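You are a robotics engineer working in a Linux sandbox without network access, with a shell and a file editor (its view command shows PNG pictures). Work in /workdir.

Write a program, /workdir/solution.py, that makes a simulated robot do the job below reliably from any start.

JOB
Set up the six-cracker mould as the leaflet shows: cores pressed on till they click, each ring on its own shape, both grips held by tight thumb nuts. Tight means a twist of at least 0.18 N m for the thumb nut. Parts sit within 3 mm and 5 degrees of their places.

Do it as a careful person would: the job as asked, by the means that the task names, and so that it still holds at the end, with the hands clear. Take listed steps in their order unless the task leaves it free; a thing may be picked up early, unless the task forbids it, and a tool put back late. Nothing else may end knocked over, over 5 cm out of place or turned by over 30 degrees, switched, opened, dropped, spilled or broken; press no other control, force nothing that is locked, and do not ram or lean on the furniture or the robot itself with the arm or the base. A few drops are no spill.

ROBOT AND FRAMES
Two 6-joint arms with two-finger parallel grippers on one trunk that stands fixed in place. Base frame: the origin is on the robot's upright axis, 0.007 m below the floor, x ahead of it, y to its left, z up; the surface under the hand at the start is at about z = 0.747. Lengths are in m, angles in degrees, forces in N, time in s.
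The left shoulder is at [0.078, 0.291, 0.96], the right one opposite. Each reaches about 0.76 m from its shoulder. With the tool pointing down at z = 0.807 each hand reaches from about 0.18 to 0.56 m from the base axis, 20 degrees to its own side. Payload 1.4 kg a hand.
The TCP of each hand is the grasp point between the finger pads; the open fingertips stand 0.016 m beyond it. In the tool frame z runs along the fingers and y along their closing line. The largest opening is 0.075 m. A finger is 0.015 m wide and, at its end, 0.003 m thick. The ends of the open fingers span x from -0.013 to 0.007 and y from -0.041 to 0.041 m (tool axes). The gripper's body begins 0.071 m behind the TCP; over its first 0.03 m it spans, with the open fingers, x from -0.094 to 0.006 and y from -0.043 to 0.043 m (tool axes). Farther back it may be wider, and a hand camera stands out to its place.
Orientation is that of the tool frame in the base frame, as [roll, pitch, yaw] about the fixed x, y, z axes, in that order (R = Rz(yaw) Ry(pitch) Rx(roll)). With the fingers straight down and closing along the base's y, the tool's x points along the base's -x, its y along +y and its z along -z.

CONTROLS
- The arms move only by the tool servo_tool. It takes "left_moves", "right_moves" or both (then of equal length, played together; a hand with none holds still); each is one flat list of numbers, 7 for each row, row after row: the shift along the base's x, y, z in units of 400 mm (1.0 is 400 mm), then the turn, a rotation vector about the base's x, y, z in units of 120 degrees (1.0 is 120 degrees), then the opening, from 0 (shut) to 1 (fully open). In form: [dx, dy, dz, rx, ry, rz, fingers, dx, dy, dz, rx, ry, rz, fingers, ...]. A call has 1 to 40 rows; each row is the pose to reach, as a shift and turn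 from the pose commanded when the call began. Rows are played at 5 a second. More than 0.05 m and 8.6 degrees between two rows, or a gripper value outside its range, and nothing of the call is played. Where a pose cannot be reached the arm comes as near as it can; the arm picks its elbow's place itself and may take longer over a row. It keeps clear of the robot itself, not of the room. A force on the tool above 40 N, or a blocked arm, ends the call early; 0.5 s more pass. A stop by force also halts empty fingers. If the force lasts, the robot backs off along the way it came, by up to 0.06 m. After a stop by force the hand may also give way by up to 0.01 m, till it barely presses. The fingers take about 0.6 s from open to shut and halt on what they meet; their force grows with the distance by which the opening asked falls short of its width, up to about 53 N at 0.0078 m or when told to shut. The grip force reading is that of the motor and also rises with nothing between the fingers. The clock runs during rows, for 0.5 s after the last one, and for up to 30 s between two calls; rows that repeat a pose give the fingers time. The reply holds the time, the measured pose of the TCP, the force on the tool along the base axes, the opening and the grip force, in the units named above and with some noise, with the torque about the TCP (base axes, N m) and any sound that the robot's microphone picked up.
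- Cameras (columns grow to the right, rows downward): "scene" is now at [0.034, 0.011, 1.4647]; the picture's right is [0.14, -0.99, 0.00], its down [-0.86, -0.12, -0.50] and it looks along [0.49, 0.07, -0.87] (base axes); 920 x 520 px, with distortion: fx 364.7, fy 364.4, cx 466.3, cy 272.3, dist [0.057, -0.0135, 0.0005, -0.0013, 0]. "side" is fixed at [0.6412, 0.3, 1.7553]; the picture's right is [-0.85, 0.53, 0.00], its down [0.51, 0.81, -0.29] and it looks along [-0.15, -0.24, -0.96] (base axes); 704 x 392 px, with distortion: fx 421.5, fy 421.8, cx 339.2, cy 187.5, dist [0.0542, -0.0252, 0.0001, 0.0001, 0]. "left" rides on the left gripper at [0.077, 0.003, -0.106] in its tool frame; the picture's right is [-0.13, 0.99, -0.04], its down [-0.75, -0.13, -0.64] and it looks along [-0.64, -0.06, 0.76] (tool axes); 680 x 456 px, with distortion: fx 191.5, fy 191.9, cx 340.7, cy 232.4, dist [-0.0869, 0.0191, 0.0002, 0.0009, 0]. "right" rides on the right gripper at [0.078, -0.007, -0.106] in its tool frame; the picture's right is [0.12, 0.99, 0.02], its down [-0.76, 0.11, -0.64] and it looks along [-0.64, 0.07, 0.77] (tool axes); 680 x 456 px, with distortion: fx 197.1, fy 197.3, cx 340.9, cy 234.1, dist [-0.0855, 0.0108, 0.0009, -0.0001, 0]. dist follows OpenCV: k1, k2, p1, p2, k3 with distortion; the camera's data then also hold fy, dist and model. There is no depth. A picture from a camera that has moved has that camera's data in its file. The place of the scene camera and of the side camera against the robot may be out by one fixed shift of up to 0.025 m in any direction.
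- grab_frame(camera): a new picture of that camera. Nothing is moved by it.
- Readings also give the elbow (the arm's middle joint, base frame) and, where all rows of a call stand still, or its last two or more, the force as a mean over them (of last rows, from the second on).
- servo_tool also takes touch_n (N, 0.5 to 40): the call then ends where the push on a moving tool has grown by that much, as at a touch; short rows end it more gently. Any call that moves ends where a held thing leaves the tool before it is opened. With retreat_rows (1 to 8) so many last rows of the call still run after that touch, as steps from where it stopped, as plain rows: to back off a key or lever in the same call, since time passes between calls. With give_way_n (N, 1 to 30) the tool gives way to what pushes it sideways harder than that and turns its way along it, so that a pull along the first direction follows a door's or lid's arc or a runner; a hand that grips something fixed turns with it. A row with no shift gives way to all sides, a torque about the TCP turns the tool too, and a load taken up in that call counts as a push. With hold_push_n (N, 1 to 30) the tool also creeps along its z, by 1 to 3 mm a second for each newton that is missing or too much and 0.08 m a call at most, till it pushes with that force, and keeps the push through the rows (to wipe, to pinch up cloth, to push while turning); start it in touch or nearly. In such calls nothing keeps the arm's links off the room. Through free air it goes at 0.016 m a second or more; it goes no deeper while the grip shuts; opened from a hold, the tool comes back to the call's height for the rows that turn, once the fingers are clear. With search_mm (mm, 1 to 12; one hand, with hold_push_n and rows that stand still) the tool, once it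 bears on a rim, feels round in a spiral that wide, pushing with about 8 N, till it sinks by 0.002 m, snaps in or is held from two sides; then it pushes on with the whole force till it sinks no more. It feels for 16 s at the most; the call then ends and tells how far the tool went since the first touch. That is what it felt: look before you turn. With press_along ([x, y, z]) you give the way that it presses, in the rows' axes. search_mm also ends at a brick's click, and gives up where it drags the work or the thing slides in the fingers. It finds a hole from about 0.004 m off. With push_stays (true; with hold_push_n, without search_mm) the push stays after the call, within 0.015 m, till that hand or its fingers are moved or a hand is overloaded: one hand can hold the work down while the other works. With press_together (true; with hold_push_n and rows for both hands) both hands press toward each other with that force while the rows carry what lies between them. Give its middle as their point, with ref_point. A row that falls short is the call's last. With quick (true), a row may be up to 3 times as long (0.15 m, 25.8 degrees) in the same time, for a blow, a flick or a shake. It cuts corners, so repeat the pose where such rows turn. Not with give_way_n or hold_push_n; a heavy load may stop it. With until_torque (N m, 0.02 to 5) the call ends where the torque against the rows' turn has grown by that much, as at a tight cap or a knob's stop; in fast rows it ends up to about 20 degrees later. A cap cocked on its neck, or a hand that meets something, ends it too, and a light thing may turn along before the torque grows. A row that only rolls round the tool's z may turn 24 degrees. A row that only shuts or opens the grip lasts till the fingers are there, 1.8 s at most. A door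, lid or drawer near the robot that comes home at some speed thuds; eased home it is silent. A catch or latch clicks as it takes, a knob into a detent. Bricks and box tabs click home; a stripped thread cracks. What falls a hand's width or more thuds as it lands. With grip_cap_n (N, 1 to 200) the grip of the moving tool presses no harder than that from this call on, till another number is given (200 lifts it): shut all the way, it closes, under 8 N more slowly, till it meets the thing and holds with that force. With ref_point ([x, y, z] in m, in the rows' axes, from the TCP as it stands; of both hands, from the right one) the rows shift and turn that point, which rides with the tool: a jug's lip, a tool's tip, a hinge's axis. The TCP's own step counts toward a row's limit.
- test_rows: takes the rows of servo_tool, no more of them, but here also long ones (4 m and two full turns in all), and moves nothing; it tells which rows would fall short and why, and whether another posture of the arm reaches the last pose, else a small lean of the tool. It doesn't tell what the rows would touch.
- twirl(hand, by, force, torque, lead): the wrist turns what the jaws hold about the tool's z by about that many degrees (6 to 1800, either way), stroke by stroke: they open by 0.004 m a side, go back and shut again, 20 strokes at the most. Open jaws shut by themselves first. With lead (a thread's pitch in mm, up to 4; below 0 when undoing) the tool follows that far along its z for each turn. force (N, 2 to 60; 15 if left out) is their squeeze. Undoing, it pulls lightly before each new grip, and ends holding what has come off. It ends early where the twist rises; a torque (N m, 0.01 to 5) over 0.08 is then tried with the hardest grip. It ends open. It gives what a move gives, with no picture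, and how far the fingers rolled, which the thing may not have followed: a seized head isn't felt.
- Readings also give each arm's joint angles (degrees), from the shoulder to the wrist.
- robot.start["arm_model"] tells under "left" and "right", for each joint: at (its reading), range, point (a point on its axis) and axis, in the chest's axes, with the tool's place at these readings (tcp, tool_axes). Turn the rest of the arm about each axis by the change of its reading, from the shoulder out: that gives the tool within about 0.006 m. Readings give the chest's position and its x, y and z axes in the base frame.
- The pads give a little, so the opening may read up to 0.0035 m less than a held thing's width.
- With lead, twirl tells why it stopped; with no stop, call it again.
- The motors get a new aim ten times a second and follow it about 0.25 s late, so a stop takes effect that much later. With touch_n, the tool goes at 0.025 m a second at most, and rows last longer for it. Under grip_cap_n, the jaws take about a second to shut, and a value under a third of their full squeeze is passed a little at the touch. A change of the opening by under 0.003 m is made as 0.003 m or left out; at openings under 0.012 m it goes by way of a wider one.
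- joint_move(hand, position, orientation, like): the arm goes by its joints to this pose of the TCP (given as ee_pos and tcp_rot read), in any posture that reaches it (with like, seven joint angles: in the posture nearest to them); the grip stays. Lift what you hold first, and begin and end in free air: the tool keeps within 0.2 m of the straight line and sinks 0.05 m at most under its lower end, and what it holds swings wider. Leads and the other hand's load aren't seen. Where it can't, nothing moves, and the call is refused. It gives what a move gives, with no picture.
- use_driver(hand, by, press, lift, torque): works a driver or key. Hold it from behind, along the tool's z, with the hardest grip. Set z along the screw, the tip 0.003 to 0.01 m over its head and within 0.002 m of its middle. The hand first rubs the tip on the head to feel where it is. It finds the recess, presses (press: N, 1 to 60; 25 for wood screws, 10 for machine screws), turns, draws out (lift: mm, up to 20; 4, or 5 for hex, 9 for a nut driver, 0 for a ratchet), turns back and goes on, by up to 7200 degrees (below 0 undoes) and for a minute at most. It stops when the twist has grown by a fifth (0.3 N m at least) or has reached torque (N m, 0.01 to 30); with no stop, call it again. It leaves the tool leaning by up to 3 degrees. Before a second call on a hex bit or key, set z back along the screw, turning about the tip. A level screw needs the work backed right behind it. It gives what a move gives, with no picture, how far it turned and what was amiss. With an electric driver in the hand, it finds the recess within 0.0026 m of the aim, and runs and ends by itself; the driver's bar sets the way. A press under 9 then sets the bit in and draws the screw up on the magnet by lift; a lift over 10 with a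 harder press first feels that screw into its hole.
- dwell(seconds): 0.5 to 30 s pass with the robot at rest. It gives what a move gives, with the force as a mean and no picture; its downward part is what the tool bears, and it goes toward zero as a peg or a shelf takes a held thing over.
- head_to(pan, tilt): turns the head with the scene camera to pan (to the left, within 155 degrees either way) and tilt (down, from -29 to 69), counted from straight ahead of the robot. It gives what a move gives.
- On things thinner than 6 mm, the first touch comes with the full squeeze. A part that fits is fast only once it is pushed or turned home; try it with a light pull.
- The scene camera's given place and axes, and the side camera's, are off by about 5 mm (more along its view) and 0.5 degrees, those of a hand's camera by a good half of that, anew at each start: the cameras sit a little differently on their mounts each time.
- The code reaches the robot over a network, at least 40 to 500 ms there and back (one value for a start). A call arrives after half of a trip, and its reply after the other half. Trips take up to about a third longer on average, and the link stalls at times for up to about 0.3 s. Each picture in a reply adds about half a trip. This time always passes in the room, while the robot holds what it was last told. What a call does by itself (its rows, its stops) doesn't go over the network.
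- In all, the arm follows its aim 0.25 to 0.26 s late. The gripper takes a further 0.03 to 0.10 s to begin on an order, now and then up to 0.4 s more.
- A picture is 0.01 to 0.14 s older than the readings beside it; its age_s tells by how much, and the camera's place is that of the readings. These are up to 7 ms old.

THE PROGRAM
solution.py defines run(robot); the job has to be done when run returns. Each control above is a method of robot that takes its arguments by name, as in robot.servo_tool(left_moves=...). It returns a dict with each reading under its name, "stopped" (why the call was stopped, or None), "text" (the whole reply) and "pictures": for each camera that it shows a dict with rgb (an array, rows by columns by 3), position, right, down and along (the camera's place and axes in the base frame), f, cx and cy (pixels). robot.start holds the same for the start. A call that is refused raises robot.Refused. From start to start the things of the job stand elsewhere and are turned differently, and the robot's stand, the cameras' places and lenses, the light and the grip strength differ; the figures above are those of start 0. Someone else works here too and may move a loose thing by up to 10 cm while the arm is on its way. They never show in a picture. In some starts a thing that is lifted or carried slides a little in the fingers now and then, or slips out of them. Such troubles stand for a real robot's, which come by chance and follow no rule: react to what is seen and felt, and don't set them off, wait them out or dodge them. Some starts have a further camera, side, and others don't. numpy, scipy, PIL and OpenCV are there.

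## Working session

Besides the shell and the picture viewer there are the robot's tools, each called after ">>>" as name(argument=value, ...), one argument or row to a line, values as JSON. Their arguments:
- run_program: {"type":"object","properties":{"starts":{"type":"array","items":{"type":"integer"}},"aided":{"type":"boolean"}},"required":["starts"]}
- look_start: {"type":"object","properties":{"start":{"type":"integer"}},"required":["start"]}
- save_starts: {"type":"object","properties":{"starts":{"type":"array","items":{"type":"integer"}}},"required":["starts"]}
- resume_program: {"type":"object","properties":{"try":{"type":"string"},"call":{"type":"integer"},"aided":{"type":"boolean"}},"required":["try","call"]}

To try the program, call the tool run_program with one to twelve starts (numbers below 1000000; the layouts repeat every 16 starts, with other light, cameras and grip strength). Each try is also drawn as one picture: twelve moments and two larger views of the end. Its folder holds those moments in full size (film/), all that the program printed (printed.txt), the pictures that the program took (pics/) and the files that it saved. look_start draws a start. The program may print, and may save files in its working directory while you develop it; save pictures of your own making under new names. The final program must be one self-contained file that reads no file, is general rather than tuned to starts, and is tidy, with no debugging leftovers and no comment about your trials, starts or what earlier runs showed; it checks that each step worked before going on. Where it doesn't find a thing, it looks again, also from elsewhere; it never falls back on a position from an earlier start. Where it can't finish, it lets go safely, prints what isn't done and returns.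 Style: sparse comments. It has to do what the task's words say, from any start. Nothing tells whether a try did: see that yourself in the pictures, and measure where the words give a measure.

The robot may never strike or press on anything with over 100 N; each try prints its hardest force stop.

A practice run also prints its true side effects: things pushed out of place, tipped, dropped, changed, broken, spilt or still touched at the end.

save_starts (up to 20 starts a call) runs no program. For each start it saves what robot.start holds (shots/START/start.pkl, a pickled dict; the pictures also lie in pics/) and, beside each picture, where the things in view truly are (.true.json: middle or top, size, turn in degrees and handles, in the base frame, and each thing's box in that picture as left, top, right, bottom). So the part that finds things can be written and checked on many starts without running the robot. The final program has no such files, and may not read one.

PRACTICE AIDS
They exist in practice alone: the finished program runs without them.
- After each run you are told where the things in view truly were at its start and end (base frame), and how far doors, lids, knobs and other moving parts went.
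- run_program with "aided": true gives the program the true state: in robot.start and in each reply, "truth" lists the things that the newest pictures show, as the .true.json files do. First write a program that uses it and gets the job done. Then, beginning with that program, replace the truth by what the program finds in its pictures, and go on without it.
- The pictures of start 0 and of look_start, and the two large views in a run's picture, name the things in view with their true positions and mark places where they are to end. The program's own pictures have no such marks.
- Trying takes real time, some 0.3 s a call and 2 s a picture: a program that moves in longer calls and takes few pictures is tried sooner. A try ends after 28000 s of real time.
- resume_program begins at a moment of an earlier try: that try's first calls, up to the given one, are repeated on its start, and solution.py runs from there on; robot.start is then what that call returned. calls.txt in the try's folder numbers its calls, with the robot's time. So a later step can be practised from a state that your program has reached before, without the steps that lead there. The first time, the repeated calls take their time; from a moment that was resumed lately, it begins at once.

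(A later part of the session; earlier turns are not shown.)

```bash
cd /workdir && cat dev/src/g_plan.py dev/src/h_cell.py
```

```text
# ---------------------------------------------------------------- choosing grasps and places

LEANS = rad(np.arange(0, 51, 5))
AZIMUTHS = rad(np.arange(0, 360, 15))
PLAY = np.array([0.010, 0.0065, 0.004])
Move = namedtuple("Move", "cost arm part lean pick place seat", defaults=[None] * 6)
NO_MOVE = Move(np.inf)


def cheapest(moves):
    return min(moves, key=lambda move: move.cost, default=NO_MOVE)


def hand_points(arm, opening):
    """Points on the hand, each with the room it needs below and beside it."""
    rows = []
    for back in (0, 0.004, 0.008, 0.013, 0.019, 0.027, 0.037, 0.047, 0.057, 0.064, 0.069, 0.071, 0.082):
        rear, outer = -np.interp(back, (0, 0.057, 0.066, 0.071), (0.004, 0.057, 0.073, 0.095)), opening / 2 + 0.003 + 0.26 * back
        for x, y in ((0.007, opening / 2), (rear, opening / 2), (0.007, outer), (rear / 2, outer), (rear, outer)):
            rows += [(x, side * y, 0.015 - back, 0.05 * back, 0.07 * back) for side in (-1, 1)]
    rows += [(x, y, -0.071, 0.005, 0.008) for x in (-0.094, -0.07, 0.006) for y in np.linspace(-0.043, 0.043, 5)]
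    rows += [(x, y, -0.1, 0.005, 0.008) for x in (-0.094, 0.006) for y in (-0.043, 0, 0.043)]
    for lens in (arm.mount[:3, 3], (0.075, 0, -0.114)):
        rows += [(*lens, 0.015, 0.011), (*lens, 0.008, 0.018)]
    return np.array(rows + [(*-TOOL, 0.055, 0.045)])


def tip_drop(lean):
    """How far the finger tips reach below the pinch."""
    return 0.007 * np.cos(lean) + 0.006 * abs(np.sin(lean))


class Room:
    """For any point over the bench, how far it is sideways from the nearest thing that reaches its height."""

    def __init__(self, bench, but=None):
        heights = bench.relief(but)
        self.corner, self.levels = bench.corner, np.unique(heights[::2, ::2])
        cells = [cv2.distanceTransform((heights <= z).astype(np.uint8), cv2.DIST_L2, 5) for z in (0, *self.levels)]
        self.fields = (np.minimum(cells, 200) - 0.5) * MAP_CELL

    def free(self, X, below=0.0):
        i, j = np.moveaxis(np.clip((X - self.corner)[..., :2] / MAP_CELL + 0.5, 0, MAP_SIZE - 1).astype(int), -1, 0)
        return self.fields[np.searchsorted(self.levels, X[..., 2] - below), i, j]

    def clearance(self, T, points):
        return (self.free(apply(T, points[:, :3]), points[:, 3]) - points[:, 4]).min(-1)

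    def rate(self, arm, T, width):
        """The cost of each hand pose round something of this width, infinite where it won't do, and the opening to use."""
        spare, openings = np.asarray(arm.spare(T)), np.clip(width + 2 * PLAY, 0, FULL_GAP)
        costs, reached = np.full(spare.shape + PLAY.shape, np.inf), spare > rad(1.5)
        for i, opening in enumerate(openings):
            room = np.minimum(self.clearance(T[reached], hand_points(arm, opening)), PLAY[i])
            costs[..., i][reached] = np.where(room > 0, 3 * (1 - room / PLAY[0]) ** 4, np.inf)
        return costs.min(-1) + 2 * np.maximum(1 - spare / rad(14), 0) ** 2, openings[costs.argmin(-1)]


def lean_cost(lean):
    return ((lean - rad(20)) / rad(30)) ** 2


def grasps(part, T, leans):
    """Hand poses, by lean and azimuth, that take a part at pose T. A lying one is first taken towards its lower end."""
    leans = np.reshape(leans, (-1, 1))
    if abs(T[2, 2]) >= 0.5:
        level = T if T[2, 2] > 0 else T @ pose(R=rot_x(np.pi))
        return level @ hand_pose(part.pinch, part.azimuths, leans)
    lift = np.maximum(tip_drop(leans) + 0.0012 - part.half_width, 0)[..., None]
    return hand_pose(T[:3, 3] + 0.002 * T[:3, 2] + lift * UP, angle_of(T[:, 2]) + np.array([np.pi, 0]), leans)


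class Planner:
    """The ways to move one part, as things lie now."""

    def __init__(self, bench, hands, part):
        self.bench, self.hands, self.part, self.room = bench, hands, part, Room(bench, part)
        xs, ys = (np.arange(-half + 0.024, half - 0.02, 0.016) for half in bench.board_half)
        spots = apply(bench.board, list(itertools.product(xs, ys, [0])))
        around = np.minimum(self.room.free(spots + 0.003 * UP), bench.inset(spots)) - part.half_width
        good = (around > 0.011) & ~bench.in_lane(spots, part) & (norm((spots - part.middle)[:, :2], axis=1) > 0.02 * (part.failures > 0))
        self.spots = spots[good]
        self.spot_costs = 2 * np.maximum(1 - around[good] / 0.045, 0) ** 2 + norm(self.spots - part.middle, axis=1)
        self.whim = np.random.default_rng(part.failures)

    def rate(self, arm, T):
        """After failures some chance enters, so that another way gets tried."""
        costs = self.room.rate(arm, T, 2 * self.part.half_width)[0]
        return costs + 0.5 * min(self.part.failures, 3) * self.whim.random(costs.shape)

    def best_by_lean(self, arm, T, leans):
        poses = grasps(self.part, T, leans)
        ahead = poses[..., 1, 1] * np.cos(arm.bearing(T[:3, 3])) - poses[..., 0, 1] * np.sin(arm.bearing(T[:3, 3]))
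        costs = self.rate(arm, poses) + 0.3 * (1 - ahead)
        return costs.min(1), poses[np.arange(len(poses)), costs.argmin(1)]

    def seatings(self, seats):
        """For each arm and lean, the best way into one of the seats, as yet without a pick."""
        for arm in self.hands:
            ways = [(*self.best_by_lean(arm, self.bench.plate @ seat.place, LEANS), seat) for seat in seats]
            for i, lean in enumerate(LEANS):
                move = cheapest(Move(costs[i] + lean_cost(lean), arm, self.part, lean, None, places[i], seat) for costs, places, seat in ways)
                if move.cost < np.inf:
                    yield move

    def to_seat(self, seats):
        moves = []
        for move in self.seatings(seats):
            (cost,), (pick,) = self.best_by_lean(move.arm, self.part.T, move.lean)
            moves.append(move._replace(cost=move.cost + cost, pick=pick))
        return cheapest(moves)

    def spot_poses(self, lean, lying):
        height = max(tip_drop(lean) + 0.0012, self.part.half_width) if lying else self.part.half_height + self.part.pinch[2]
        return hand_pose(self.spots[:, None] + height * UP, AZIMUTHS, lean)

    def handiness(self, seats):
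        """For each spot and azimuth, the cost of bringing the upright part from there into a seat."""
        seatings = sorted(self.seatings(seats), key=lambda move: move.cost)
        takers = [move for arm in self.hands for move in [m for m in seatings if m.arm is arm][:2]]
        takers = takers or [Move(0, arm, lean=rad(40)) for arm in self.hands]
        costs = np.min([move.cost + self.rate(move.arm, self.spot_poses(move.lean, False)) for move in takers], 0)
        return np.min([np.roll(costs, int(round(a / AZIMUTHS[1])), 1) for a in self.part.azimuths], 0)

    def best_spot(self, arm, lean, lying, later=0):
        poses = self.spot_poses(lean, lying)
        costs = self.rate(arm, poses) + later + self.spot_costs[:, None]
        if self.part.kind == "grip":
            axis = self.spots[:, None, None] + np.linspace(-0.055, 0.055, 7)[:, None] * [[heading(a)] for a in AZIMUTHS]
            costs[np.minimum(self.room.free(axis + 0.003 * UP), self.bench.inset(axis)).min(-1) < 0.024] = np.inf
        return (costs.min(), poses.reshape(-1, 4, 4)[costs.argmin()]) if costs.size else (np.inf, None)

    def to_spot(self, seats):
        """A move to a free spot on the board that leaves the part upright, or a step nearer to that."""
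        later = np.minimum(self.handiness(seats), 8)
        if self.part.lying:
            return cheapest(move for arm in self.hands for move in self.uprightings(arm, later))
        moves = []
        for arm in self.hands:
            leans = LEANS[[0, 2, 4, 6, 8, 9, 10]] if self.part.upright else rad([45, 50])
            for lean, cost, pick in zip(leans, *self.best_by_lean(arm, self.part.T, leans)):
                if cost < np.inf:
                    more, place = self.best_spot(arm, lean, False, later) if self.part.upright else self.best_spot(arm, rad(-25), True)
                    moves.append(Move(cost + more + lean_cost(lean), arm, self.part, lean, pick, place))
        return cheapest(moves)

    def put_aside(self, arm):
        """Where to put down a part that is in the hand, so that it stands if that can be had."""
        axis = arm.hold[:3, 2]
        lean = np.arctan2(-axis[0], -axis[2])
        lying = not rad(-35) < lean < rad(55)
        cost, place = self.best_spot(arm, np.clip(wrap(lean + np.pi / 2, np.pi) if lying else lean, rad(-35), rad(50)), lying)
        return place if cost < np.inf else None

    def stroke(self, point):
        """The arm, lean and run of azimuths that turn a nut at this point farthest clockwise in one grip."""
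        ways = []
        for arm, lean in itertools.product(self.hands, LEANS):
            azimuths = arm.bearing(point) + rad(np.arange(77, -78, -7))
            costs = self.room.rate(arm, hand_pose(point, azimuths, lean), 2 * self.part.half_width)[0]
            for limit in (0.15, 0.5, 1.2):
                for first, last in np.nonzero(np.diff(np.r_[False, costs < limit, False]))[0].reshape(-1, 2):
                    worth = np.log(last - first) - limit - abs(lean - rad(15)) + 0.2 * self.part.failures * self.whim.random()
                    ways += [(worth, arm, lean, azimuths[first:last])] * int(last - first > 6)
        if not ways:
            raise Trouble("there is no room to turn a nut")
        return max(ways, key=lambda way: way[0])[1:]

    def uprightings(self, arm, later):
        """The hand swings a lying part most of the way up and it rocks the rest; failing that, it is first turned round."""
        leans = np.arange(-40, 56, 5)
        picks = grasps(self.part, self.part.T, rad(leans))
        stand = functools.cache(lambda lean: self.best_spot(arm, rad(lean), False, later))
        steep = functools.cache(lambda: np.min([self.rate(hand, self.spot_poses(rad(45), True)) for hand in self.hands], 0))
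        for (i, flipped), cost in np.ndenumerate(self.rate(arm, picks)):
            if cost == np.inf:
                continue
            move = Move(cost, arm, self.part, rad(leans[i]), picks[i, flipped])
            for rest in (0, 5, 10, 15, 20):
                lean = leans[i] + (90 - rest) * (1 if flipped else -1)
                if -40 <= lean <= 50:
                    yield move._replace(cost=cost + stand(lean)[0] + (rest / 14) ** 2, place=stand(lean)[1])
            if leans[i] in (-20, 0, 15, 30):
                more, place = self.best_spot(arm, move.lean, True, np.roll(steep(), flipped * len(AZIMUTHS) // 2, 1))
                yield move._replace(cost=5 + later.min(initial=8) + cost + more + lean_cost(move.lean) / 4, place=place)


# ---------------------------------------------------------------- looking and getting about

# Reach, bearing off the plate, height, azimuth, lean and roll of the views in which a hand gets to know its errors.
CALIBRATION_VIEWS = [
    (0.50, 0, 0.15, 0, 35, 0), (0.58, 0, 0.12, 0, 45, 0), (0.50, 18, 0.11, -50, 30, 20), (0.44, 12, 0.10, -30, 15, 0),
    (0.38, 25, 0.10, -45, 5, 0), (0.36, 0, 0.17, 0, 35, 0), (0.42, -12, 0.10, 30, 15, 0), (0.50, -14, 0.11, 45, 30, -20),
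    (0.53, 0, 0.09, 0, 20, 25), (0.44, 0, 0.08, 0, 0, 0), (0.38, -10, 0.08, 75, -5, 0), (0.52, 5, 0.08, -10, 15, -25)]
WORK_HEIGHT = 0.775
CUBE = np.array(list(itertools.product((-1, 1), repeat=3)))


class Cell:
    """The robot at the bench: what it sees and how it gets about."""

    def __init__(self, robot):
        self.robot, self.arms = robot, [Arm(robot, "left"), Arm(robot, "right")]
        self.palette, self.head_error = Palette(), np.eye(4)
        self.bench, self.hands, self.centre = None, [], np.array([0.6, 0, WORK_HEIGHT])

    def route(self, arm, goal):
        """Swings to these joint angles, lifted at the shoulder as little as clears everything."""
        ways = [np.array([arm.q, goal]) - [0, lift, 0, 0, 0, 0] for lift in rad([0, 2, 4, 7, 10, 14, 19, 25])]
        blocked = [0]
        if self.bench and arm in self.hands:
            room, points = Room(self.bench, arm.held), hand_points(arm, max(arm.gap, arm.opening))
            if arm.held:
                load = apply(arm.hold, np.vstack([arm.held.bulk * [share, share, 1] for share in (0.2, 0.6, 1)]))
                points = np.vstack([points, np.pad(load, ((0, 0), (0, 2)))])
            qs = np.array([np.linspace(*way, 30) for way in ways])
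            clearance = room.clearance(forward(arm.side, qs + arm.joint_error(goal, 0)), points + [0, 0, 0, 0.018, 0.012])
            blocked = (clearance < 0).sum(1) + (body_clearance(arm.side, qs) < 0.004).sum(1)
        way = ways[np.argmin(blocked)]
        arm.swing(*(way if way is not ways[0] else []), goal)

    def park(self, arm):
        outward = np.clip(rad(30) - arm.side * arm.bearing(self.centre), 0, rad(50))
        q = np.r_[-outward, rad([-15, 90, 65, 0, 0])]
        if abs(arm.q - q).max() > rad(4):
            self.route(arm, q)

    def approach(self, arm, T, height=0.0, lift=0.0, alone=True):
        """Brings the hand to some height over a pose, and higher still by a lift at the shoulder."""
        for other in self.arms:
            if alone and other is not arm:
                self.park(other)
        self.route(arm, arm.above(arm.solve(T), height) - [0, lift, 0, 0, 0, 0])

    def overview(self):
        for arm in self.arms:
            self.park(arm)
        picture = self.robot.grab_frame(camera="scene")["pictures"]["scene"]
        view = View(picture, self.head_error @ camera_pose(picture), self.palette)
        view.hide(TRUNK_CORNER * CUBE[1::2], 2)
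        for arm in self.arms:
            tool, _, joints = chain(arm.side, arm.q)
            joints = [arm.root - 0.03 * UP, *joints[1:5], apply(tool, PALM.mean(0))]
            for ends in zip(joints, joints[1:]):
                view.hide(np.vstack([end + 0.042 * CUBE for end in ends]), 2)
        return view

    def face_plate(self):
        for pan in (None, 0, 35, -35):
            if pan is not None:
                self.robot.head_to(pan=pan, tilt=50)
            view = self.overview()
            fit = find_plate(view, WORK_HEIGHT, 1, 0.15)
            if fit:
                self.centre = view.on_level(view.project(fit.T[:3, 3]), WORK_HEIGHT)[0]
                self.robot.head_to(pan=float(deg(angle_of(self.centre))), tilt=55)
                return
        raise Trouble("the plate is not to be seen")

    def tour(self, arm):
        """Pictures of the plate from many postures."""
        shots = []
        for reach, off, height, azimuth, lean, roll in CALIBRATION_VIEWS:
            bearing = arm.bearing(self.centre) - arm.side * rad(off)
            place = (arm.root + min(reach, arm.distance(self.centre) - 0.02) * heading(bearing)) * [1, 1, 0]
            T = hand_pose(place + (WORK_HEIGHT + height) * UP, bearing - arm.side * rad(azimuth), rad(lean), arm.side * rad(roll))
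            if arm.spare(T) > rad(1):
                self.approach(arm, T)
                shots.append(arm.shoot())
        return shots

    def get_bearings(self):
        """Calibrates the arms and the cameras on the plate and finds the parts."""
        self.face_plate()
        self.hands = [arm for arm in self.arms if arm.distance(self.centre) < 0.8]
        shots, sightings, tips, plate = {arm: self.tour(arm) for arm in self.hands}, [], {}, None
        for arm in self.hands:
            views = [arm.view(*shot) for shot in shots[arm]]
            pixels = find_finger_tips(views, arm.gap)
            if pixels is not None:
                tips[arm] = (views[0], arm.gap, pixels)
            for shot, view in zip(shots[arm], views):
                fit = find_plate(view, WORK_HEIGHT, 1, 1)
                if fit:
                    sightings.append(Sighting(arm, shot, view, Fit([view], pad_tops(1), fit.T, [1] * 6, reaches=(2, 2))))
                    plate = fit.T
            note('calibration', arm.name, len(views), sum(s.arm is arm for s in sightings), arm in tips)  # dev
            if sum(s.arm is arm for s in sightings) < 5:
                raise Trouble(f"the {arm.name} hand does not find the plate")
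        bench = Bench(*calibrate(sightings, tips, plate))
        view = self.overview()
        fit = find_plate(view, bench.plate[2, 3], bench.k, 0.15)
        if not fit:
            raise Trouble("the plate is not to be seen")
        level = pose(fit.T[:3, 3], rot_z(yaw_of(fit.T)))
        error = bench.plate @ inv(Fit([view], pad_tops(bench.k), level, [0.03] * 3 + [1e-4, 1e-4, 0.1], reaches=(2, 2)).T)
        self.head_error, view.T = error @ self.head_error, error @ view.T
        for _ in range(2):
            bench.learn_colours([view])
            bench.find_board(view)
            bench.parts = []
            bench.survey(view)
        for arm in self.hands:
            bench.learn_colours([arm.view(*shot) for shot in shots[arm]])
        bench.map_clutter(view)
        self.bench = bench

    def survey(self):
        view = self.overview()
        self.bench.track_plate(view)
        self.bench.fit_board(view)
        self.bench.survey(view)
        snap(view, [(p.shape, p.T) for p in self.bench.loose], 'survey', 200)  # dev
        audit(self)  # dev

    def look_at(self, arm, point, side=None, height=0.055):
        """A picture of a point from near by: low down, and from along the line of this azimuth if one is given."""
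        leans = rad([0, 10, 20, 30, 40, 50])[:, None]
        poses = hand_pose(point + height * UP, AZIMUTHS, leans)
        costs = Room(self.bench).rate(arm, poses, FULL_GAP)[0] + lean_cost(leans - rad(15)) - 0.3 * np.cos(AZIMUTHS - arm.bearing(point))
        if side is not None:
            costs += 6 * np.sin(AZIMUTHS - side) ** 2
        if costs.min() == np.inf:
            raise Trouble("a place cannot be looked at")
        arm.opening = FULL_GAP
        self.approach(arm, poses.reshape(-1, 4, 4)[costs.argmin()])
        return arm.look()

    def nearest_hand(self, point):
        return min(self.hands, key=lambda arm: abs(arm.distance(point) - 0.4))

    def sweep(self):
        """The hands look over the board for what the head does not find."""
        bench = self.bench
        for y, x in itertools.product((0.7, 0, -0.7), (-0.7, 0.3)):
            if any(bench.missing(kind) for kind in COUNTS):
                point = apply(bench.board, [*bench.board_half * (x, y), 0])
                arm = self.nearest_hand(point)
                point += (np.clip(arm.distance(point), 0.24, 0.58) - arm.distance(point)) * heading(arm.bearing(point))
                view = self.look_at(arm, point, height=0.14)
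                bench.add_missing(view, 0.1, 0.55)
                snap(view, [(p.shape, p.T) for p in bench.loose], 'sweep', 220)  # dev
        bench.search_afield |= any(bench.missing(kind) for kind in COUNTS)

    def locate(self, part, views, radius):
        """Fits a loose part to a hand's pictures of it."""
        fit = self.bench.match(views, part, views[0].project(part.middle), radius)
        for view in views: snap(view, [(part.shape, fit.T if fit else part.T)], f'{part.kind} {fit.merit if fit else 0:.2f}')  # dev
        if not fit or fit.merit < 0.26:
            self.bench.parts.remove(part)
            self.bench.phantoms.append(part.middle)
            raise Trouble(f"a {part.kind} is not where it was seen")
        note('  locate', part.kind, mm(fit.T[:3, 3] - part.middle), 'tilt %.0f merit %.2f' % (deg(tilt_of(fit.T)), fit.merit))  # dev
        part.T, part.verified = fit.T, True

    def inspect(self, core):
        """Tells from two sides whether a core stands or lies, and at which end its hole is."""
        arm = self.nearest_hand(core.middle)
        views = [self.look_at(arm, core.middle, angle_of(core.T[:, 2]) + np.pi / 2 if core.lying else arm.bearing(core.middle) + np.pi / 4)]
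        self.bench.align(views[0], core.middle)
        views.append(self.look_at(arm, core.middle, azimuth_of(arm.tool) + np.pi / 2))
        self.locate(core, views, 0.008)
        if hole_darkness(views[0], core)[1] < 0.65 > hole_darkness(views[1], core)[1] and core.lying:
            views = [self.look_at(arm, core.middle, angle_of(core.T[:, 2]), 0.04), *views]
            self.locate(core, views, 0.003)
        end, squareness, darkness = max((hole_darkness(view, core) for view in views), key=lambda found: found[1])
        note('  hole', arm.name, 'lying' if core.lying else 'standing', 'cos %.2f dark %.2f' % (squareness, darkness))  # dev
        if (darkness > 0.25) == (end > 0):
            core.T = core.T @ pose(R=rot_x(np.pi))
        core.inspected = True
```

```bash
cd /workdir && cat dev/src/i_handling.py
```

```text
# ---------------------------------------------------------------- handling the parts

SUNK = 0.0026


class Worker(Cell):
    """The single operations of the job. Each checks its result and raises Trouble if it failed."""

    def regrasp(self, move):
        """The planned grasp adapted to where the part is now seen, and the opening for it."""
        poses = grasps(move.part, move.part.T, move.lean)[0]
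        costs, openings = Room(self.bench, move.part).rate(move.arm, poses, 2 * move.part.half_width)
        turns = abs(wrap(np.array([azimuth_of(T) for T in poses]) - azimuth_of(move.pick)))
        costs = np.where(turns < rad(50), costs + 3 * turns, np.inf)
        if costs.min() == np.inf:
            raise Trouble(f"there is no room to take a {move.part.kind}")
        return poses[costs.argmin()], openings[costs.argmin()]

    def take(self, move):
        arm, part = move.arm, move.part
        arm.opening = FULL_GAP
        self.approach(arm, move.pick, 0.04, rad(3.5))
        first = arm.look()
        self.bench.align(first, part.middle)
        self.locate(part, [first], 0.007)
        T, opening = self.regrasp(move)
        for tolerance in (0.003, 0.004, 0.005):
            arm.opening, middle = opening, part.middle
            arm.land(T, 0.04, free=True)
            self.locate(part, [first, arm.look()], 0.003)
            T = shifted(T, part.middle - middle)
            miss = apply(arm.tool, PINCH) - apply(T, PINCH)
            note('  landed', mm(miss @ rot_z(azimuth_of(T))), 'opening', mm(opening))  # dev
            if norm(miss) < tolerance:
                break
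            arm.rise(0.03)
        else:
            raise Trouble(f"the hand does not get to a {part.kind}")
        hold = pose((inv(arm.tool) @ part.T)[:3, 3] * [1, 0, 1], (inv(T) @ part.T)[:3, :3])
        arm.fingers(0)
        if not arm.grips(part):
            raise Trouble(f"the fingers did not close on a {part.kind}")
        arm.held, arm.hold = part, hold
        arm.rise(0.04)
        self.check_hold(arm, arm.look(), 0.002, 0.0015)

    def check_hold(self, arm, view, level_sigma, height_sigma):
        """Fits the held part anew, for it may have slid in the fingers."""
        part = arm.held
        if not arm.grips(part):
            raise Trouble(f"a {part.kind} slipped out of the fingers")
        sigma = [level_sigma, 0.0003, height_sigma, 0.005, 0.04, 0.01]
        fit = Fit([view], part.shape, view.tool @ arm.hold, sigma, reaches=(8, 5, 3, 2), axes=rot_z(azimuth_of(view.tool)))
        snap(view, [(part.shape, fit.T)], f'held {fit.merit:.2f} {fit.count}')  # dev
        d = difference(fit.T, view.tool @ arm.hold).reshape(2, 3) @ rot_z(azimuth_of(view.tool)); note('  held', mm(d[0]), deg(d[1]).round(1), 'merit %.2f' % fit.merit, 'gap', mm(arm.gap - 2 * part.half_width))  # dev
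        if part.kind == "nut":
            arm.hold = inv(view.tool) @ find_bore(view, part, view.tool @ arm.hold)[0]
        elif fit.merit > 0.3:
            arm.hold = inv(view.tool) @ fit.T

    def let_go(self, arm):
        """Takes the load off the arm, opens as far as there is room and lifts the hand away."""
        part, arm.held = arm.held, None
        arm.relax()
        arm.fingers(Room(self.bench, part).rate(arm, shifted(arm.tool, 0.004 * UP), arm.gap + 0.001)[1])
        arm.rise(0.035)

    def set_down(self, arm, place):
        part = arm.held
        self.approach(arm, place, 0.04)
        self.check_hold(arm, arm.look(), 0.001, 0.002)
        T = shifted(place, (self.bench.board[2, 3] - 0.003 - apply(place @ arm.hold, part.bulk)[:, 2].min()) * UP)
        arm.land(T, 0.04)
        arm.bear(arm.solve(T), 1.5)
        note('  set down', mm(difference(arm.tool, T)[:3]), 'tilt %.0f' % deg(tilt_of(part.T)))  # dev
        self.let_go(arm)
        part.settle(self.bench.board[2, 3])

    def plate_seen(self, view):
        """The plate's pose as it appears to a hand, with that arm's errors in it."""
        fit = self.bench.fit_plate(view, [0.004, 0.004, 0.004, 0.008, 0.008, 0.015], (12, 8, 5, 3, 2))
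        if fit.count < 25 or fit.merit < 0.25:
            raise Trouble("the hand does not find the plate")
        return fit.T

    def sight_seat(self, arm, seat):
        """The plate, the held part's offset from its seat, and the line of sight to that part per unit of height."""
        view = arm.look()
        self.check_hold(arm, view, 0.0007, 0.002)
        plate, middle = self.plate_seen(view), (view.tool @ arm.hold)[:3, 3]
        return plate, middle - (plate @ seat.place)[:3, 3], (view.eye - middle) / (view.eye - middle)[2]

    def insert(self, move):
        """Brings the held part onto its pin, pad or stud, and returns the joint angles at which it is home.

        One camera tells poorly how far off the part is held. A part that misses rests at a known height, which tells it."""
        arm, part, seat = move.arm, move.part, move.seat
        self.approach(arm, move.place, seat.clear + 0.03)
        arm.land(shifted(move.place, (seat.clear + 0.01) * UP), 0.02, free=True)
        plate = self.sight_seat(arm, seat)[0]
        note('  plate seen', mm(difference(plate @ seat.place, self.bench.plate @ seat.place)))  # dev
        T, drift, gauged, arm.sounds = move.place, np.zeros(3), part.kind != "nut", []
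        for step in seat.tries:
            T = seat.hand_for(plate, T, arm.hold)
            axes = rot_z(azimuth_of(T))
            aside = axes @ (step if gauged else (0, 0.004, 0))
            home = shifted(T, aside - drift)
            arm.land(shifted(home, (seat.entry - 0.003) * UP), seat.clear - seat.entry + 0.022)
            arm.bear(arm.solve(home), 3)
            _, off, sight = self.sight_seat(arm, seat)
            note('  peck', self.robot.n, part.kind, mm(off @ axes), 'aimed', mm(aside @ axes)[:2], 'drift', mm(drift @ axes)[:2], 'motor', mm(difference(arm.tool, home)[:3] @ axes))  # dev
            drift += 0.4 * np.clip(off - aside, -0.003, 0.003) * [1, 1, 0]
            if part.kind not in ("core", "nut") and SUNK < off[2] < seat.clear - 0.006:
                arm.wiggle(shifted(home, off[2] * UP), 3)
                arm.bear(arm.solve(home), 3)
                off = self.sight_seat(arm, seat)[1]
                note('  wiggle', self.robot.n, part.kind, mm(off @ axes))  # dev
            if gauged and off[2] < SUNK and norm(off[:2]) < 0.005:
                seat.part, part.seat = part, seat
                return arm.solve(home)
            gauged |= abs(off @ axes[:, 1]) > 0.0015
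            if part.kind in ("core", "nut") and gauged:
                arm.hold = shifted(arm.hold, np.clip(seat.entry - off[2], -0.005, 0.004) * sight @ T[:3, :3])
        raise Trouble(f"the {seat} does not go on")

    def press(self, arm, seat, home):
        for force in (13, 20, 26, 31, 35):
            if arm.sounds or arm.bear(home, force, may_stop=True)["stopped"]:
                break
            note('  press', force, arm.sounds, self.robot.last[arm.name + '_contact_force'], mm(difference(arm.tool, arm.true_pose(home))[:3]))  # dev
        seat.done = any("snap" in sound or "click" in sound for sound in arm.sounds)
        arm.bear(home, 0)

    def press_again(self, seat):
        """Takes hold of a part that is not quite home and presses it once more."""
        part = seat.part
        move = Planner(self.bench, self.hands, part).to_seat([seat])
        if move.cost == np.inf:
            raise Trouble(f"the {seat} is out of reach")
        arm = move.arm
        arm.opening = self.regrasp(move)[1]
        self.approach(arm, move.place, 0.035)
        T = self.plate_seen(arm.look()) @ inv(self.bench.plate) @ move.place
        arm.land(T)
        arm.fingers(0)
        home, arm.hold, arm.sounds = arm.solve(T), inv(T) @ part.T, []
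        if arm.grips(part) and part.kind == "core":
            self.press(arm, seat, home)
            low = arm.tool[2, 3]
            arm.bear(home, -4)
            seat.done |= arm.tool[2, 3] < low + 0.004
            arm.bear(home, 3)
        elif arm.grips(part):
            arm.wiggle(T, 3)
            arm.bear(home, 8)
        self.let_go(arm)
        self.confirm(arm, seat)

    def confirm(self, arm, seat):
        """Looks whether a part that the hand has left sits as it should."""
        part, view = seat.part, arm.look()
        part.T, place = self.bench.plate @ seat.place, self.plate_seen(view) @ seat.place
        shape = [part.body.filled()] if part.body.wall else part.shape
        fit = Fit([view], shape, place, [0.0007, 0.0007, 0.003, 0.04, 0.04, 0.03], self.bench.solids(part), (6, 4, 2))
        off = inv(place) @ fit.T
        snap(view, [(shape, fit.T)], f'seated {fit.merit:.2f}')  # dev
        note('  confirm', self.robot.n, seat, mm(off[:3, 3]), 'tilt %.1f merit %.2f' % (deg(tilt_of(off)), fit.merit))  # dev
        if fit.merit < 0.18 and not seat.done:
            seat.vacate()
            raise Trouble(f"the {seat} has left its place")
        if part.kind not in ("core", "nut"):
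            seat.done = off[2, 3] < SUNK and tilt_of(off) < rad(4.5)
        if not seat.done and part.kind != "nut":
            raise Trouble(f"the {seat} is not home")

    def put_in(self, move):
        arm, seat = move.arm, move.seat
        home = self.insert(move)
        if seat.kind == "core":
            self.press(arm, seat, home)
        self.let_go(arm)
        self.confirm(arm, seat)

    def tighten(self, seat):
        """Runs a nut down its stud, stroke by stroke, and twists it tight."""
        nut = seat.part
        pinch = seat.place[:3, 3] + nut.pinch + (0.002 - self.bench.k * NUT_TRAVEL) * UP
        arm, lean, azimuths = Planner(self.bench, self.hands, nut).stroke(apply(self.bench.plate, pinch))
        note('tighten', seat, arm.name, deg(lean).round(), deg(azimuths[[0, -1]]).round())  # dev
        opening = arm.opening = 2 * nut.half_width + 0.014
        self.approach(arm, hand_pose(apply(self.bench.plate, pinch), azimuths[0], lean), 0.035)
        point = apply(self.plate_seen(arm.look()), pinch)
        arm.land(hand_pose(point, azimuths[0], lean))
        turned_by, idle_twists = 0.0, [0.08]
        for _ in range(60):
            arm.fingers(0, 40)
            note('  grip', self.robot.n, mm(apply(arm.tool, PINCH) - point), mm(arm.gap), 'twist', arm.twist)  # dev
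            if not arm.grips(nut):
                break
            stopped = servo({arm: arm.tracing(hand_pose(point, azimuths, lean), 2)}, may_stop=True, until_torque=0.21)["stopped"]
            turned_by += wrap(azimuths[0] - azimuth_of(arm.tool))
            note('  stroke', self.robot.n, deg(turned_by).round(), mm(apply(arm.tool, PINCH) - point), 'twist', arm.twist, (stopped or '')[:18])  # dev
            if stopped or arm.twist > np.median(idle_twists) + 0.12:
                seat.done = self.twist_tight(arm, point, lean, azimuths, opening, np.median(idle_twists))
            else:
                idle_twists.append(arm.twist)
            if seat.done or turned_by > rad(9 * 360):
                break
            self.swing_back(arm, point, lean, azimuths[0], opening)
        self.let_go(arm)
        self.confirm(arm, seat)
        if not seat.done:
            raise Trouble(f"the {seat} does not get tight")

    def swing_back(self, arm, point, lean, azimuth, opening):
        """Opens, and turns the hand about a nut to a new azimuth."""
        arm.relax(opening)
        turn = wrap(azimuth - azimuth_of(arm.tool))
        shares = np.linspace(0, 1, int(abs(turn) / rad(7)) + 3)
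        heights = 0.005 * np.minimum(3 * np.sin(np.pi * shares), 1)[:, None]
        servo({arm: arm.tracing(hand_pose(point + heights * UP, azimuth + (shares - 1) * turn, lean))})
        for _ in range(3):
            short = point[2] - apply(arm.tool, PINCH)[2]
            if abs(short) > 0.0025:
                servo({arm: [arm.above(arm.aim, short)] * 2})

    def twist_tight(self, arm, point, lean, azimuths, opening, idle_twist):
        """Turns on in small steps until the twist is well over the one asked for; tells whether it got there."""
        start = min(azimuths.mean() + rad(25), azimuths[0])
        self.swing_back(arm, point, lean, start, opening)
        arm.fingers(0)
        twists = [0.0]
        for azimuth in np.arange(start, max(start - rad(70), azimuths[-1]), -rad(3)):
            servo({arm: arm.tracing(hand_pose(point, azimuth - rad([0, 3]), lean))})
            twists.append(arm.twist - max(idle_twist, 0.08))
            if np.mean(twists[-2:]) > FIRM_TWIST or (len(twists) > 6 and max(twists[-3:]) < 0.06):
                break
        note('  twists', np.array(twists), idle_twist, arm.sounds)  # dev
        return np.mean(twists[-2:]) > FIRM_TWIST

    def slide_plate(self, distances, height, width):
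        """Both hands pinch what stands at the plate's near corners and lead it along its x through these distances."""
        bench, yaw = self.bench, yaw_of(self.bench.plate)
        if len(self.hands) < 2:
            raise Trouble("the plate is out of one hand's reach")
        holds, room = {}, Room(bench)
        for arm in self.hands:
            poses = bench.plate @ hand_pose(bench.k * np.array([-DOWEL_X, -arm.side * STUD_Y, height]), 0, LEANS)
            costs, openings = room.rate(arm, poses, bench.k * width)
            for distance in distances:
                costs[arm.spare(shifted(poses, (distance + 0.015) * heading(yaw))) < 0] += 10
            best = (costs + lean_cost(LEANS - rad(25))).argmin()
            if costs[best] == np.inf:
                raise Trouble("there is no room to take the plate")
            arm.opening = openings[best]
            self.approach(arm, poses[best], 0.035, alone=False)
            holds[arm] = self.plate_seen(arm.look()) @ inv(bench.plate) @ poses[best]
            arm.land(holds[arm])
            arm.fingers(0)
            note('slide', arm.name, deg(LEANS[best]).round(), mm(arm.gap))  # dev
            if abs(arm.gap - bench.k * width) > 0.003:
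                raise Trouble("the fingers did not close on the plate")
        told = np.zeros(2)
        for distance in distances:
            for _ in range(4):
                short = distance - np.array([(arm.tool - T)[:3, 3] @ heading(yaw) for arm, T in holds.items()])
                note('  short', mm(short), 'told', mm(told))  # dev
                if abs(short).max() < 0.003:
                    break
                goal = np.clip(told + short, distance - 0.035, distance + 0.035)
                steps, told = np.linspace(told, goal, int(abs(short).max() / 0.004) + 3).T, goal
                servo({arm: [arm.leading(T, s, distance, heading(yaw)) for s in own] for (arm, T), own in zip(holds.items(), steps)})
        servo({arm: np.linspace(arm.aim, arm.q, 4) for arm in holds})
        bench.move_plate(shifted(bench.plate, (distance - short.mean()) * heading(yaw)))
        for arm in holds:
            self.let_go(arm)

    def hook(self, ring):
        """Reaches into a ring that is too far to be taken and draws it nearer."""
        bench, room = self.bench, Room(self.bench, ring)
        arm = min(self.hands, key=lambda hand: hand.distance(ring.middle))
        bearing = arm.bearing(ring.middle)
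        x, y, _ = apply(inv(bench.board), ring.middle)
        side = bench.board_half[1] - 0.055
        end = apply(bench.board, [x + 0.6 - arm.distance(ring.middle), np.clip(y, -side, side), 0.010])
        short, lean, roll = (a.ravel() for a in np.meshgrid((0.003, 0.007, 0.011), rad(np.arange(45, 66, 2.5)), rad(np.arange(-90, 91, 30))))
        tips = np.linspace(ring.middle - short[:, None] * heading(bearing), end, 20)
        poses = hand_pose(tips, bearing, lean, roll) @ pose([0, 0, -0.007])
        costs = room.rate(arm, poses[::3], -FULL_GAP)[0].max(0) + 60 * short + 4 * lean + 0.3 * abs(roll)
        if costs.min() == np.inf:
            raise Trouble(f"a {ring.kind} ring is out of reach")
        i = costs.argmin(); note('hook', ring.kind, arm.name, 'distance %.3f' % arm.distance(ring.middle), mm(short[i]), deg(lean[i]).round(), deg(roll[i]).round())  # dev
        poses, arm.opening = poses[:, costs.argmin()], FULL_GAP
        self.approach(arm, poses[0], 0, rad(6))
        view, seen = arm.look(), ring.middle
        self.locate(ring, [view], 0.015)
        poses = shifted(poses, np.linspace(ring.middle - seen, 0, len(poses)) @ np.outer(heading(bearing + np.pi / 2), heading(bearing + np.pi / 2)))
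        arm.fingers(0)
        arm.land(poses[0], 0.025)
        note('  hooked', mm(difference(arm.tool, poses[0])[:3])); snap(arm.look(), [(ring.shape, ring.T)], 'hook')  # dev
        servo({arm: arm.tracing(poses)})
        note('  drawn', mm(difference(arm.tool, poses[-1])[:3])); snap(arm.look(), [(ring.shape, pose(end))], 'hook')  # dev
        arm.rise(0.035)
        ring.verified = False

    def recover(self):
        """Puts down what a hand still holds and lifts the hands off the work."""
        for arm in self.arms:
            arm.read(self.robot.dwell(seconds=0.5))
            part = arm.held
            if part and not part.seat and arm.grips(part):
                arm.relax()
                arm.rise(0.03)
                place = Planner(self.bench, self.hands, part).put_aside(arm)
                if place is not None:
                    self.set_down(arm, place)
            if self.bench and arm.tool[2, 3] < self.bench.plate[2, 3] + 0.05:
                self.let_go(arm)
            arm.held = None
```

```bash
cd /workdir && cat dev/src/j_job.py dev/hooks.py dev/exp/full.py dev/build.py dev/nt.sh dev/ms.py dev/rv.py
```

```text
# ---------------------------------------------------------------- the job

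EASY_REACH = 0.645
MAX_TROUBLES = 30


class Job(Worker):
    """Decides what to do next."""

    drawn = 0.0

    def within_reach(self, seat, draw=0.0):
        point = apply(self.bench.plate, seat.place[:3, 3] - [draw, 0, 0])
        return min(arm.distance(point) for arm in self.hands) < EASY_REACH

    def deliver(self, part, seats):
        """Brings a part into one of the seats by as many moves as that needs; with no seats, just out of the way."""
        for _ in range(5):
            if not part.inspected:
                self.inspect(part)
            planner = Planner(self.bench, self.hands, part)
            move = planner.to_seat(seats) if part.upright else NO_MOVE
            if move.cost > 5:
                detour = planner.to_spot(seats)
                move = cheapest([move, detour._replace(cost=detour.cost + 1.5)])
            note('MOVE', self.robot.n, part.kind, mm(part.middle), 'tilt %.0f' % deg(tilt_of(part.T)), 'cost %.1f' % move.cost, move.cost < np.inf and (move.arm.name, int(round(deg(move.lean))), int(deg(azimuth_of(move.pick))), str(move.seat), mm(move.place[:3, 3]).tolist(), int(deg(azimuth_of(move.place))), int(180 - deg(tilt_of(move.place)))))  # dev
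            if move.cost == np.inf:
                return False
            self.take(move)
            if move.seat:
                self.put_in(move)
                return True
            self.set_down(move.arm, move.place)
            if not seats:
                return True
        raise Trouble(f"a {part.kind} does not get to its place")

    def draw_plate(self):
        """Clears the way for the plate and draws it up until all its seats are within reach."""
        bench = self.bench
        for part in sorted(bench.loose, key=lambda p: p.failures):
            if part.kind != "grip" and part.failures < 3 and (bench.in_lane(part.middle, part) or bench.on_brink(part)):
                self.busy = part
                if self.deliver(part, []):
                    return
        self.slide_plate([-bench.draw - 0.022, -bench.draw], 0.005, 0.006)
        self.drawn, bench.draw = self.drawn + bench.draw, 0.0

    def advance(self, step):
        """Does one thing towards a step of the leaflet."""
        bench = self.bench
        for seat in step:
            if seat.part and not seat.done:
                self.busy = seat.part
                return self.tighten(seat) if seat.kind == "nut" else self.press_again(seat)
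        seats = [seat for seat in step if not seat.part and (self.within_reach(seat) or not bench.draw)]
        if not seats:
            return self.draw_plate()
        parts = [part for part in bench.loose if any(seat.kind == part.kind for seat in seats)]
        parts.sort(key=lambda p: (p.failures, not bench.on_brink(p), p.lying, self.nearest_hand(p.middle).distance(p.middle)))
        for part in parts:
            self.busy = part
            if self.deliver(part, [seat for seat in seats if seat.kind == part.kind]):
                return None
        for part in parts:
            self.busy = part
            if part.kind in SIDES and self.nearest_hand(part.middle).distance(part.middle) > 0.63:
                return self.hook(part)
            if not part.verified:
                return self.locate(part, [self.look_at(self.nearest_hand(part.middle), part.middle, height=0.08)], 0.025)
            for other in sorted(bench.loose, key=lambda p: norm(p.middle - part.middle))[1:3]:
                if self.deliver(other, []):
                    return None
        if not parts:
            bench.phantoms = []
            self.sweep()
        raise Trouble(f"no part for the {seats[0]} can be had")

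    def attempt(self, action, *arguments):
        self.busy = None
        try:
            action(*arguments)
        except (Trouble, self.robot.Refused) as trouble:
            print(f"trying again: {trouble}")
            note('TROUBLE', self.robot.n, trouble, [f.name for f in _tb.extract_tb(trouble.__traceback__)][1:])  # dev
            self.troubles += 1
            if self.busy:
                self.busy.failures += 1
            if self.troubles > MAX_TROUBLES:
                raise
            self.attempt(self.recover)

    def prepare(self):
        self.troubles = 0
        while not self.bench:
            self.attempt(self.get_bearings)
        self.attempt(self.sweep)
        draws = [d for d in np.arange(0, 0.12, 0.005) if all(self.within_reach(seat, d) for seat in self.bench.seats)]
        self.bench.draw = min(draws, default=0.12)
        note('k %.3f draw %.3f' % (self.bench.k, self.bench.draw))  # dev

    def assemble(self):
        for step in self.bench.steps:
            if self.bench.steps.index(step) < self.skip: continue  # dev
            while not all(seat.done for seat in step):
                self.attempt(self.survey)
                save(self, ' '.join(str(int(sum(s.done for s in st))) for st in self.bench.steps))  # dev
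                self.attempt(self.advance, step)
        if self.drawn > 0.02:
            self.attempt(self.survey)
            self.attempt(self.slide_plate, [self.drawn], 0.008, 0.036)
        self.attempt(self.survey)
# ======== dev only
import pickle as _pk, os as _os, time as _time, traceback as _tb
np.set_printoptions(precision=4, suppress=True, linewidth=170)
class Logged:
    def __init__(s, r, pics=False):
        _R[0] = s; s._t0 = _time.time(); s.limit = 1e9; s._pics = pics; s._r = r; s.start = r.start; s.Refused = r.Refused; s.n = 0; s.truth = r.start.get('truth'); s.last = r.start
        s._f = open('log.pkl', 'wb'); _pk.dump((0, 'start', {}, {a: b for a, b in r.start.items() if a != 'pictures'}), s._f)
    def __getattr__(s, name):
        def call(**k):
            if _time.time() - s._t0 > s.limit: raise RuntimeError('time limit')
            s.n += 1
            try: r = getattr(s._r, name)(**k)
            except s.Refused as e:
                _pk.dump((s.n, name, k, {'refused': str(e)}), s._f); s._f.flush(); raise
            if r.get('truth'): s.truth = r['truth']
            if s._pics and name == 'grab_frame':
                p = dict(r['pictures'][k['camera']]); p['rgb'] = cv2.imencode('.png', np.asarray(p['rgb'], np.uint8))[1]; p['cam'] = k['camera']
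                _os.makedirs('kept', exist_ok=True); _pk.dump(p, open(f'kept/{s.n}.pkl', 'wb'))
            if 'left_ee_pos' in r: s.last = r
            _pk.dump((s.n, name, k, {a: b for a, b in r.items() if a != 'pictures'}), s._f); s._f.flush()
            return r
        return call
def note(*a):
    with open('notes.txt', 'a') as f: print(*a, file=f)
def keep(name, x):
    with open(name + '.pkl', 'ab') as f: _pk.dump(x, f)
class _P(_pk.Pickler):
    def persistent_id(s, o):
        if isinstance(o, Logged): return '#robot'
        if isinstance(o, type) and globals().get(o.__name__) is o and o.__module__ == Logged.__module__: return o.__name__
    def reducer_override(s, o):
        if type(o).__module__ == Logged.__module__ and globals().get(type(o).__name__) is type(o):
            import copyreg; return copyreg._reconstructor, (type(o), object, None), o.__dict__
        return NotImplemented
def save(job, label=''):
    r = job.robot; r.dwell(seconds=0.5)
    with open(f'state_{r.n}.pkl', 'wb') as f: _P(f).dump(job)
    note('STATE', r.n, label)
def restore(robot, path):
    class U(_pk.Unpickler):
        def persistent_load(s, i): return robot if i == '#robot' else globals()[i]
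    robot.n = int(path.split('_')[-1][:-4])
    return U(open('/workdir/runs/' + path, 'rb')).load()
def mm(x): return (np.array(x) * 1e3).round(1)
_R = [None]
def snap(view, items, label, half=None):
    try:
        pts = [view.project(apply(T, outline(view, shape, T, gap=2.0)[0])) for shape, T in items]
        al = np.vstack(pts); H, W = view.blind.shape; al = al[(al[:, 0] > 0) & (al[:, 0] < W) & (al[:, 1] > 0) & (al[:, 1] < H)]
        c = (al.min(0) + al.max(0)) / 2 if len(al) else np.array([W, H]) / 2
        h = int(half or (max(np.ptp(al, axis=0).max() * 0.55 + 15, 36) if len(al) else 200)); S = 480 if half else 240
        x0, y0 = int(c[0]) - h, int(c[1]) - h; k = S / (2 * h)
        im = np.pad(view.rgb[..., ::-1].astype(np.uint8), ((600, 600), (600, 600), (0, 0)))[y0 + 600:y0 + 2 * h + 600, x0 + 600:x0 + 2 * h + 600]
        im = cv2.resize(im, (S, S), interpolation=cv2.INTER_CUBIC)
        for u in (al - [x0, y0] + .5) * k - .5: cv2.circle(im, tuple((u * 16).astype(int)), 8, (255, 255, 0), -1, cv2.LINE_AA, 4)
        n = _R[0].n; cv2.putText(im, f'{n} {label}', (3, 14), 0, 0.45, (0, 255, 0), 1, cv2.LINE_AA)
        _os.makedirs('snaps', exist_ok=True); i = len(_os.listdir('snaps'))
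        cv2.imwrite(f'snaps/{i:04d}_{n}_{label.split()[0]}.jpg', im, [cv2.IMWRITE_JPEG_QUALITY, 88])
    except Exception as e: note('snap failed', e)
_KIND = {'mould core': 'core', 'thumb nut': 'nut', 'wooden grip': 'grip', 'round ring': 'yellow', 'square ring': 'green', 'six-sided ring': 'pink'}
def audit(cell):
    T = [t for t in cell.robot.truth or [] if t['name'] in _KIND]; B = cell.bench; pairs = []
    for t in T:
        c = [p for p in B.parts if p.kind == _KIND[t['name']]]
        if c: pairs.append((t, min(c, key=lambda p: norm(p.middle - t['centre']))))
    if not pairs: return
    d = np.median([p.middle - t['centre'] for t, p in pairs], 0); out = []; used = []
    for t in T:
        c = [p for p in B.parts if p.kind == _KIND[t['name']] and p not in used and norm(p.middle - d - t['centre']) < 0.014]
        if c: used.append(min(c, key=lambda p: norm(p.middle - d - t['centre'])))
        else: out.append(f"MISSED {_KIND[t['name']]} {t['centre']} t{t['tilt']}")
    out += [f'EXTRA {p.kind} {p.middle.round(3)}' for p in B.loose if p not in used]
    if out: note('audit', cell.robot.n, '; '.join(out))
def refresh(job):
    for p in job.bench.parts:
        q = Part(p.kind, job.bench.k, p.T)
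        for a, b in q.__dict__.items():
            if a in ('shape', 'body', 'bulk', 'pinch', 'half_height') or a not in p.__dict__: setattr(p, a, b)
    for pal in [job.palette] + [a.palette for a in job.arms]: pal.update()
MAX_TROUBLES = 8
def run(robot):
    robot = Logged(robot, pics=True); t0 = _time.time(); start = int(_os.getcwd().split('start')[-1]); arg = """@ARG"""
    opt = eval(arg) if arg.startswith('{') else {'state': arg} if arg else {}
    robot.limit = opt.get('limit', 1e9); globals()['MAX_TROUBLES'] = opt.get('troubles', 8)
    try:
        if 'state' in opt: job = restore(robot, opt['state']); job.troubles = 0; refresh(job)
        else: job = Job(robot); job.prepare()
        job.skip = opt.get(start, 0)
        job.assemble()
    except Exception: note(_tb.format_exc()); print(_tb.format_exc()[-300:])
    note('END calls', robot.n, 't', robot.last.get('t'), 'real %.0f cpu %.0f' % (_time.time() - t0, _time.process_time()), 'not done:', [str(s) for s in job.bench.seats if not s.done])
import glob,sys,os
src=''.join(open(f).read() for f in sorted(glob.glob('/workdir/dev/src/*.py')))
open('/workdir/dev/prog.py','w').write(src+'\ndef note(*a): pass\ndef mm(x): return (np.array(x)*1e3).round(1)\ndef snap(*a,**k): pass\n')
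if len(sys.argv)>1:
    if sys.argv[1]=='final': open('/workdir/solution.py','w').write(''.join(l for l in src.splitlines(True) if not l.rstrip().endswith('# dev')))
    else: open('/workdir/solution.py','w').write(src+'\n\n'+open('/workdir/dev/hooks.py').read()+'\n\n'+open(f'/workdir/dev/exp/{sys.argv[1]}.py').read().replace('@ARG',(sys.argv+[''])[2]))
#!/bin/bash
# nt.sh RUN_START pattern : compact notes
d=$(printf "/workdir/runs/%03d_start%s" ${1%_*} ${1#*_}); echo "== $1"
grep -E "$2" $d/notes.txt | sed -E "s/ aimed.*drift/ dr/; s/ motor.*//; s/\[ +/[/g; s/  +/ /g; s/'//g; s/([0-9]{3})\.[0-9]?/\1/g" | cut -c1-${3:-150}
# ms.py cols RUN:n[:label] ... -> dev/t.png   (n may be lo-hi)
from common import *
import sys
cols=int(sys.argv[1]);ims=[]
for a in sys.argv[2:]:
    r,n,*l=a.split(':');lo,hi=(n.split('-')*2)[:2] if '-' not in n else n.split('-')
    for f in sorted(glob.glob(rundir(r)+'/snaps/*.jpg')):
        _,m,lab=os.path.basename(f)[:-4].split('_')
        if int(lo)<=int(m)<=int(hi) and (lab in l[0].split(',') if l else lab not in('plate','survey')):
            im=cv2.imread(f);cv2.putText(im,r,(3,im.shape[0]-5),0,.45,(0,255,255));ims.append(im)
ims=ims[:42];S=min(max(i.shape[0] for i in ims),1500//min(cols,len(ims)));ims=[cv2.resize(i,(S,S),interpolation=cv2.INTER_AREA) for i in ims];cols=min(cols,len(ims))
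while len(ims)%cols: ims.append(np.zeros((S,S,3),np.uint8))
cv2.imwrite('/workdir/dev/t.png',np.vstack([np.hstack(ims[j:j+cols]) for j in range(0,len(ims),cols)]))
# replay helper: hand views of a logged run
from st import *
import viz
def replay(run,state_n):
    job=state(run,state_n);L=pickles(rundir(run)+'/log.pkl');V={}
    return job,L
def hview(job,L,run,n):
    e=[x for x in L if x[0]==n][0];arm=[a for a in job.arms if a.name==e[2]['camera']][0]
    last=[x for x in L if x[0]<n and 'left_ee_pos' in x[3]][-1]
    held,arm.held=arm.held,None;arm.read(last[3]);arm.held=held
    prev=[x for x in L if x[0]<last[0] and 'left_ee_pos' in x[3]][-1]
    v=arm.view(getpic(run,n),arm.q,0,arm.gap);v.truth=e[3].get('truth');v.arm=arm
    return v
```

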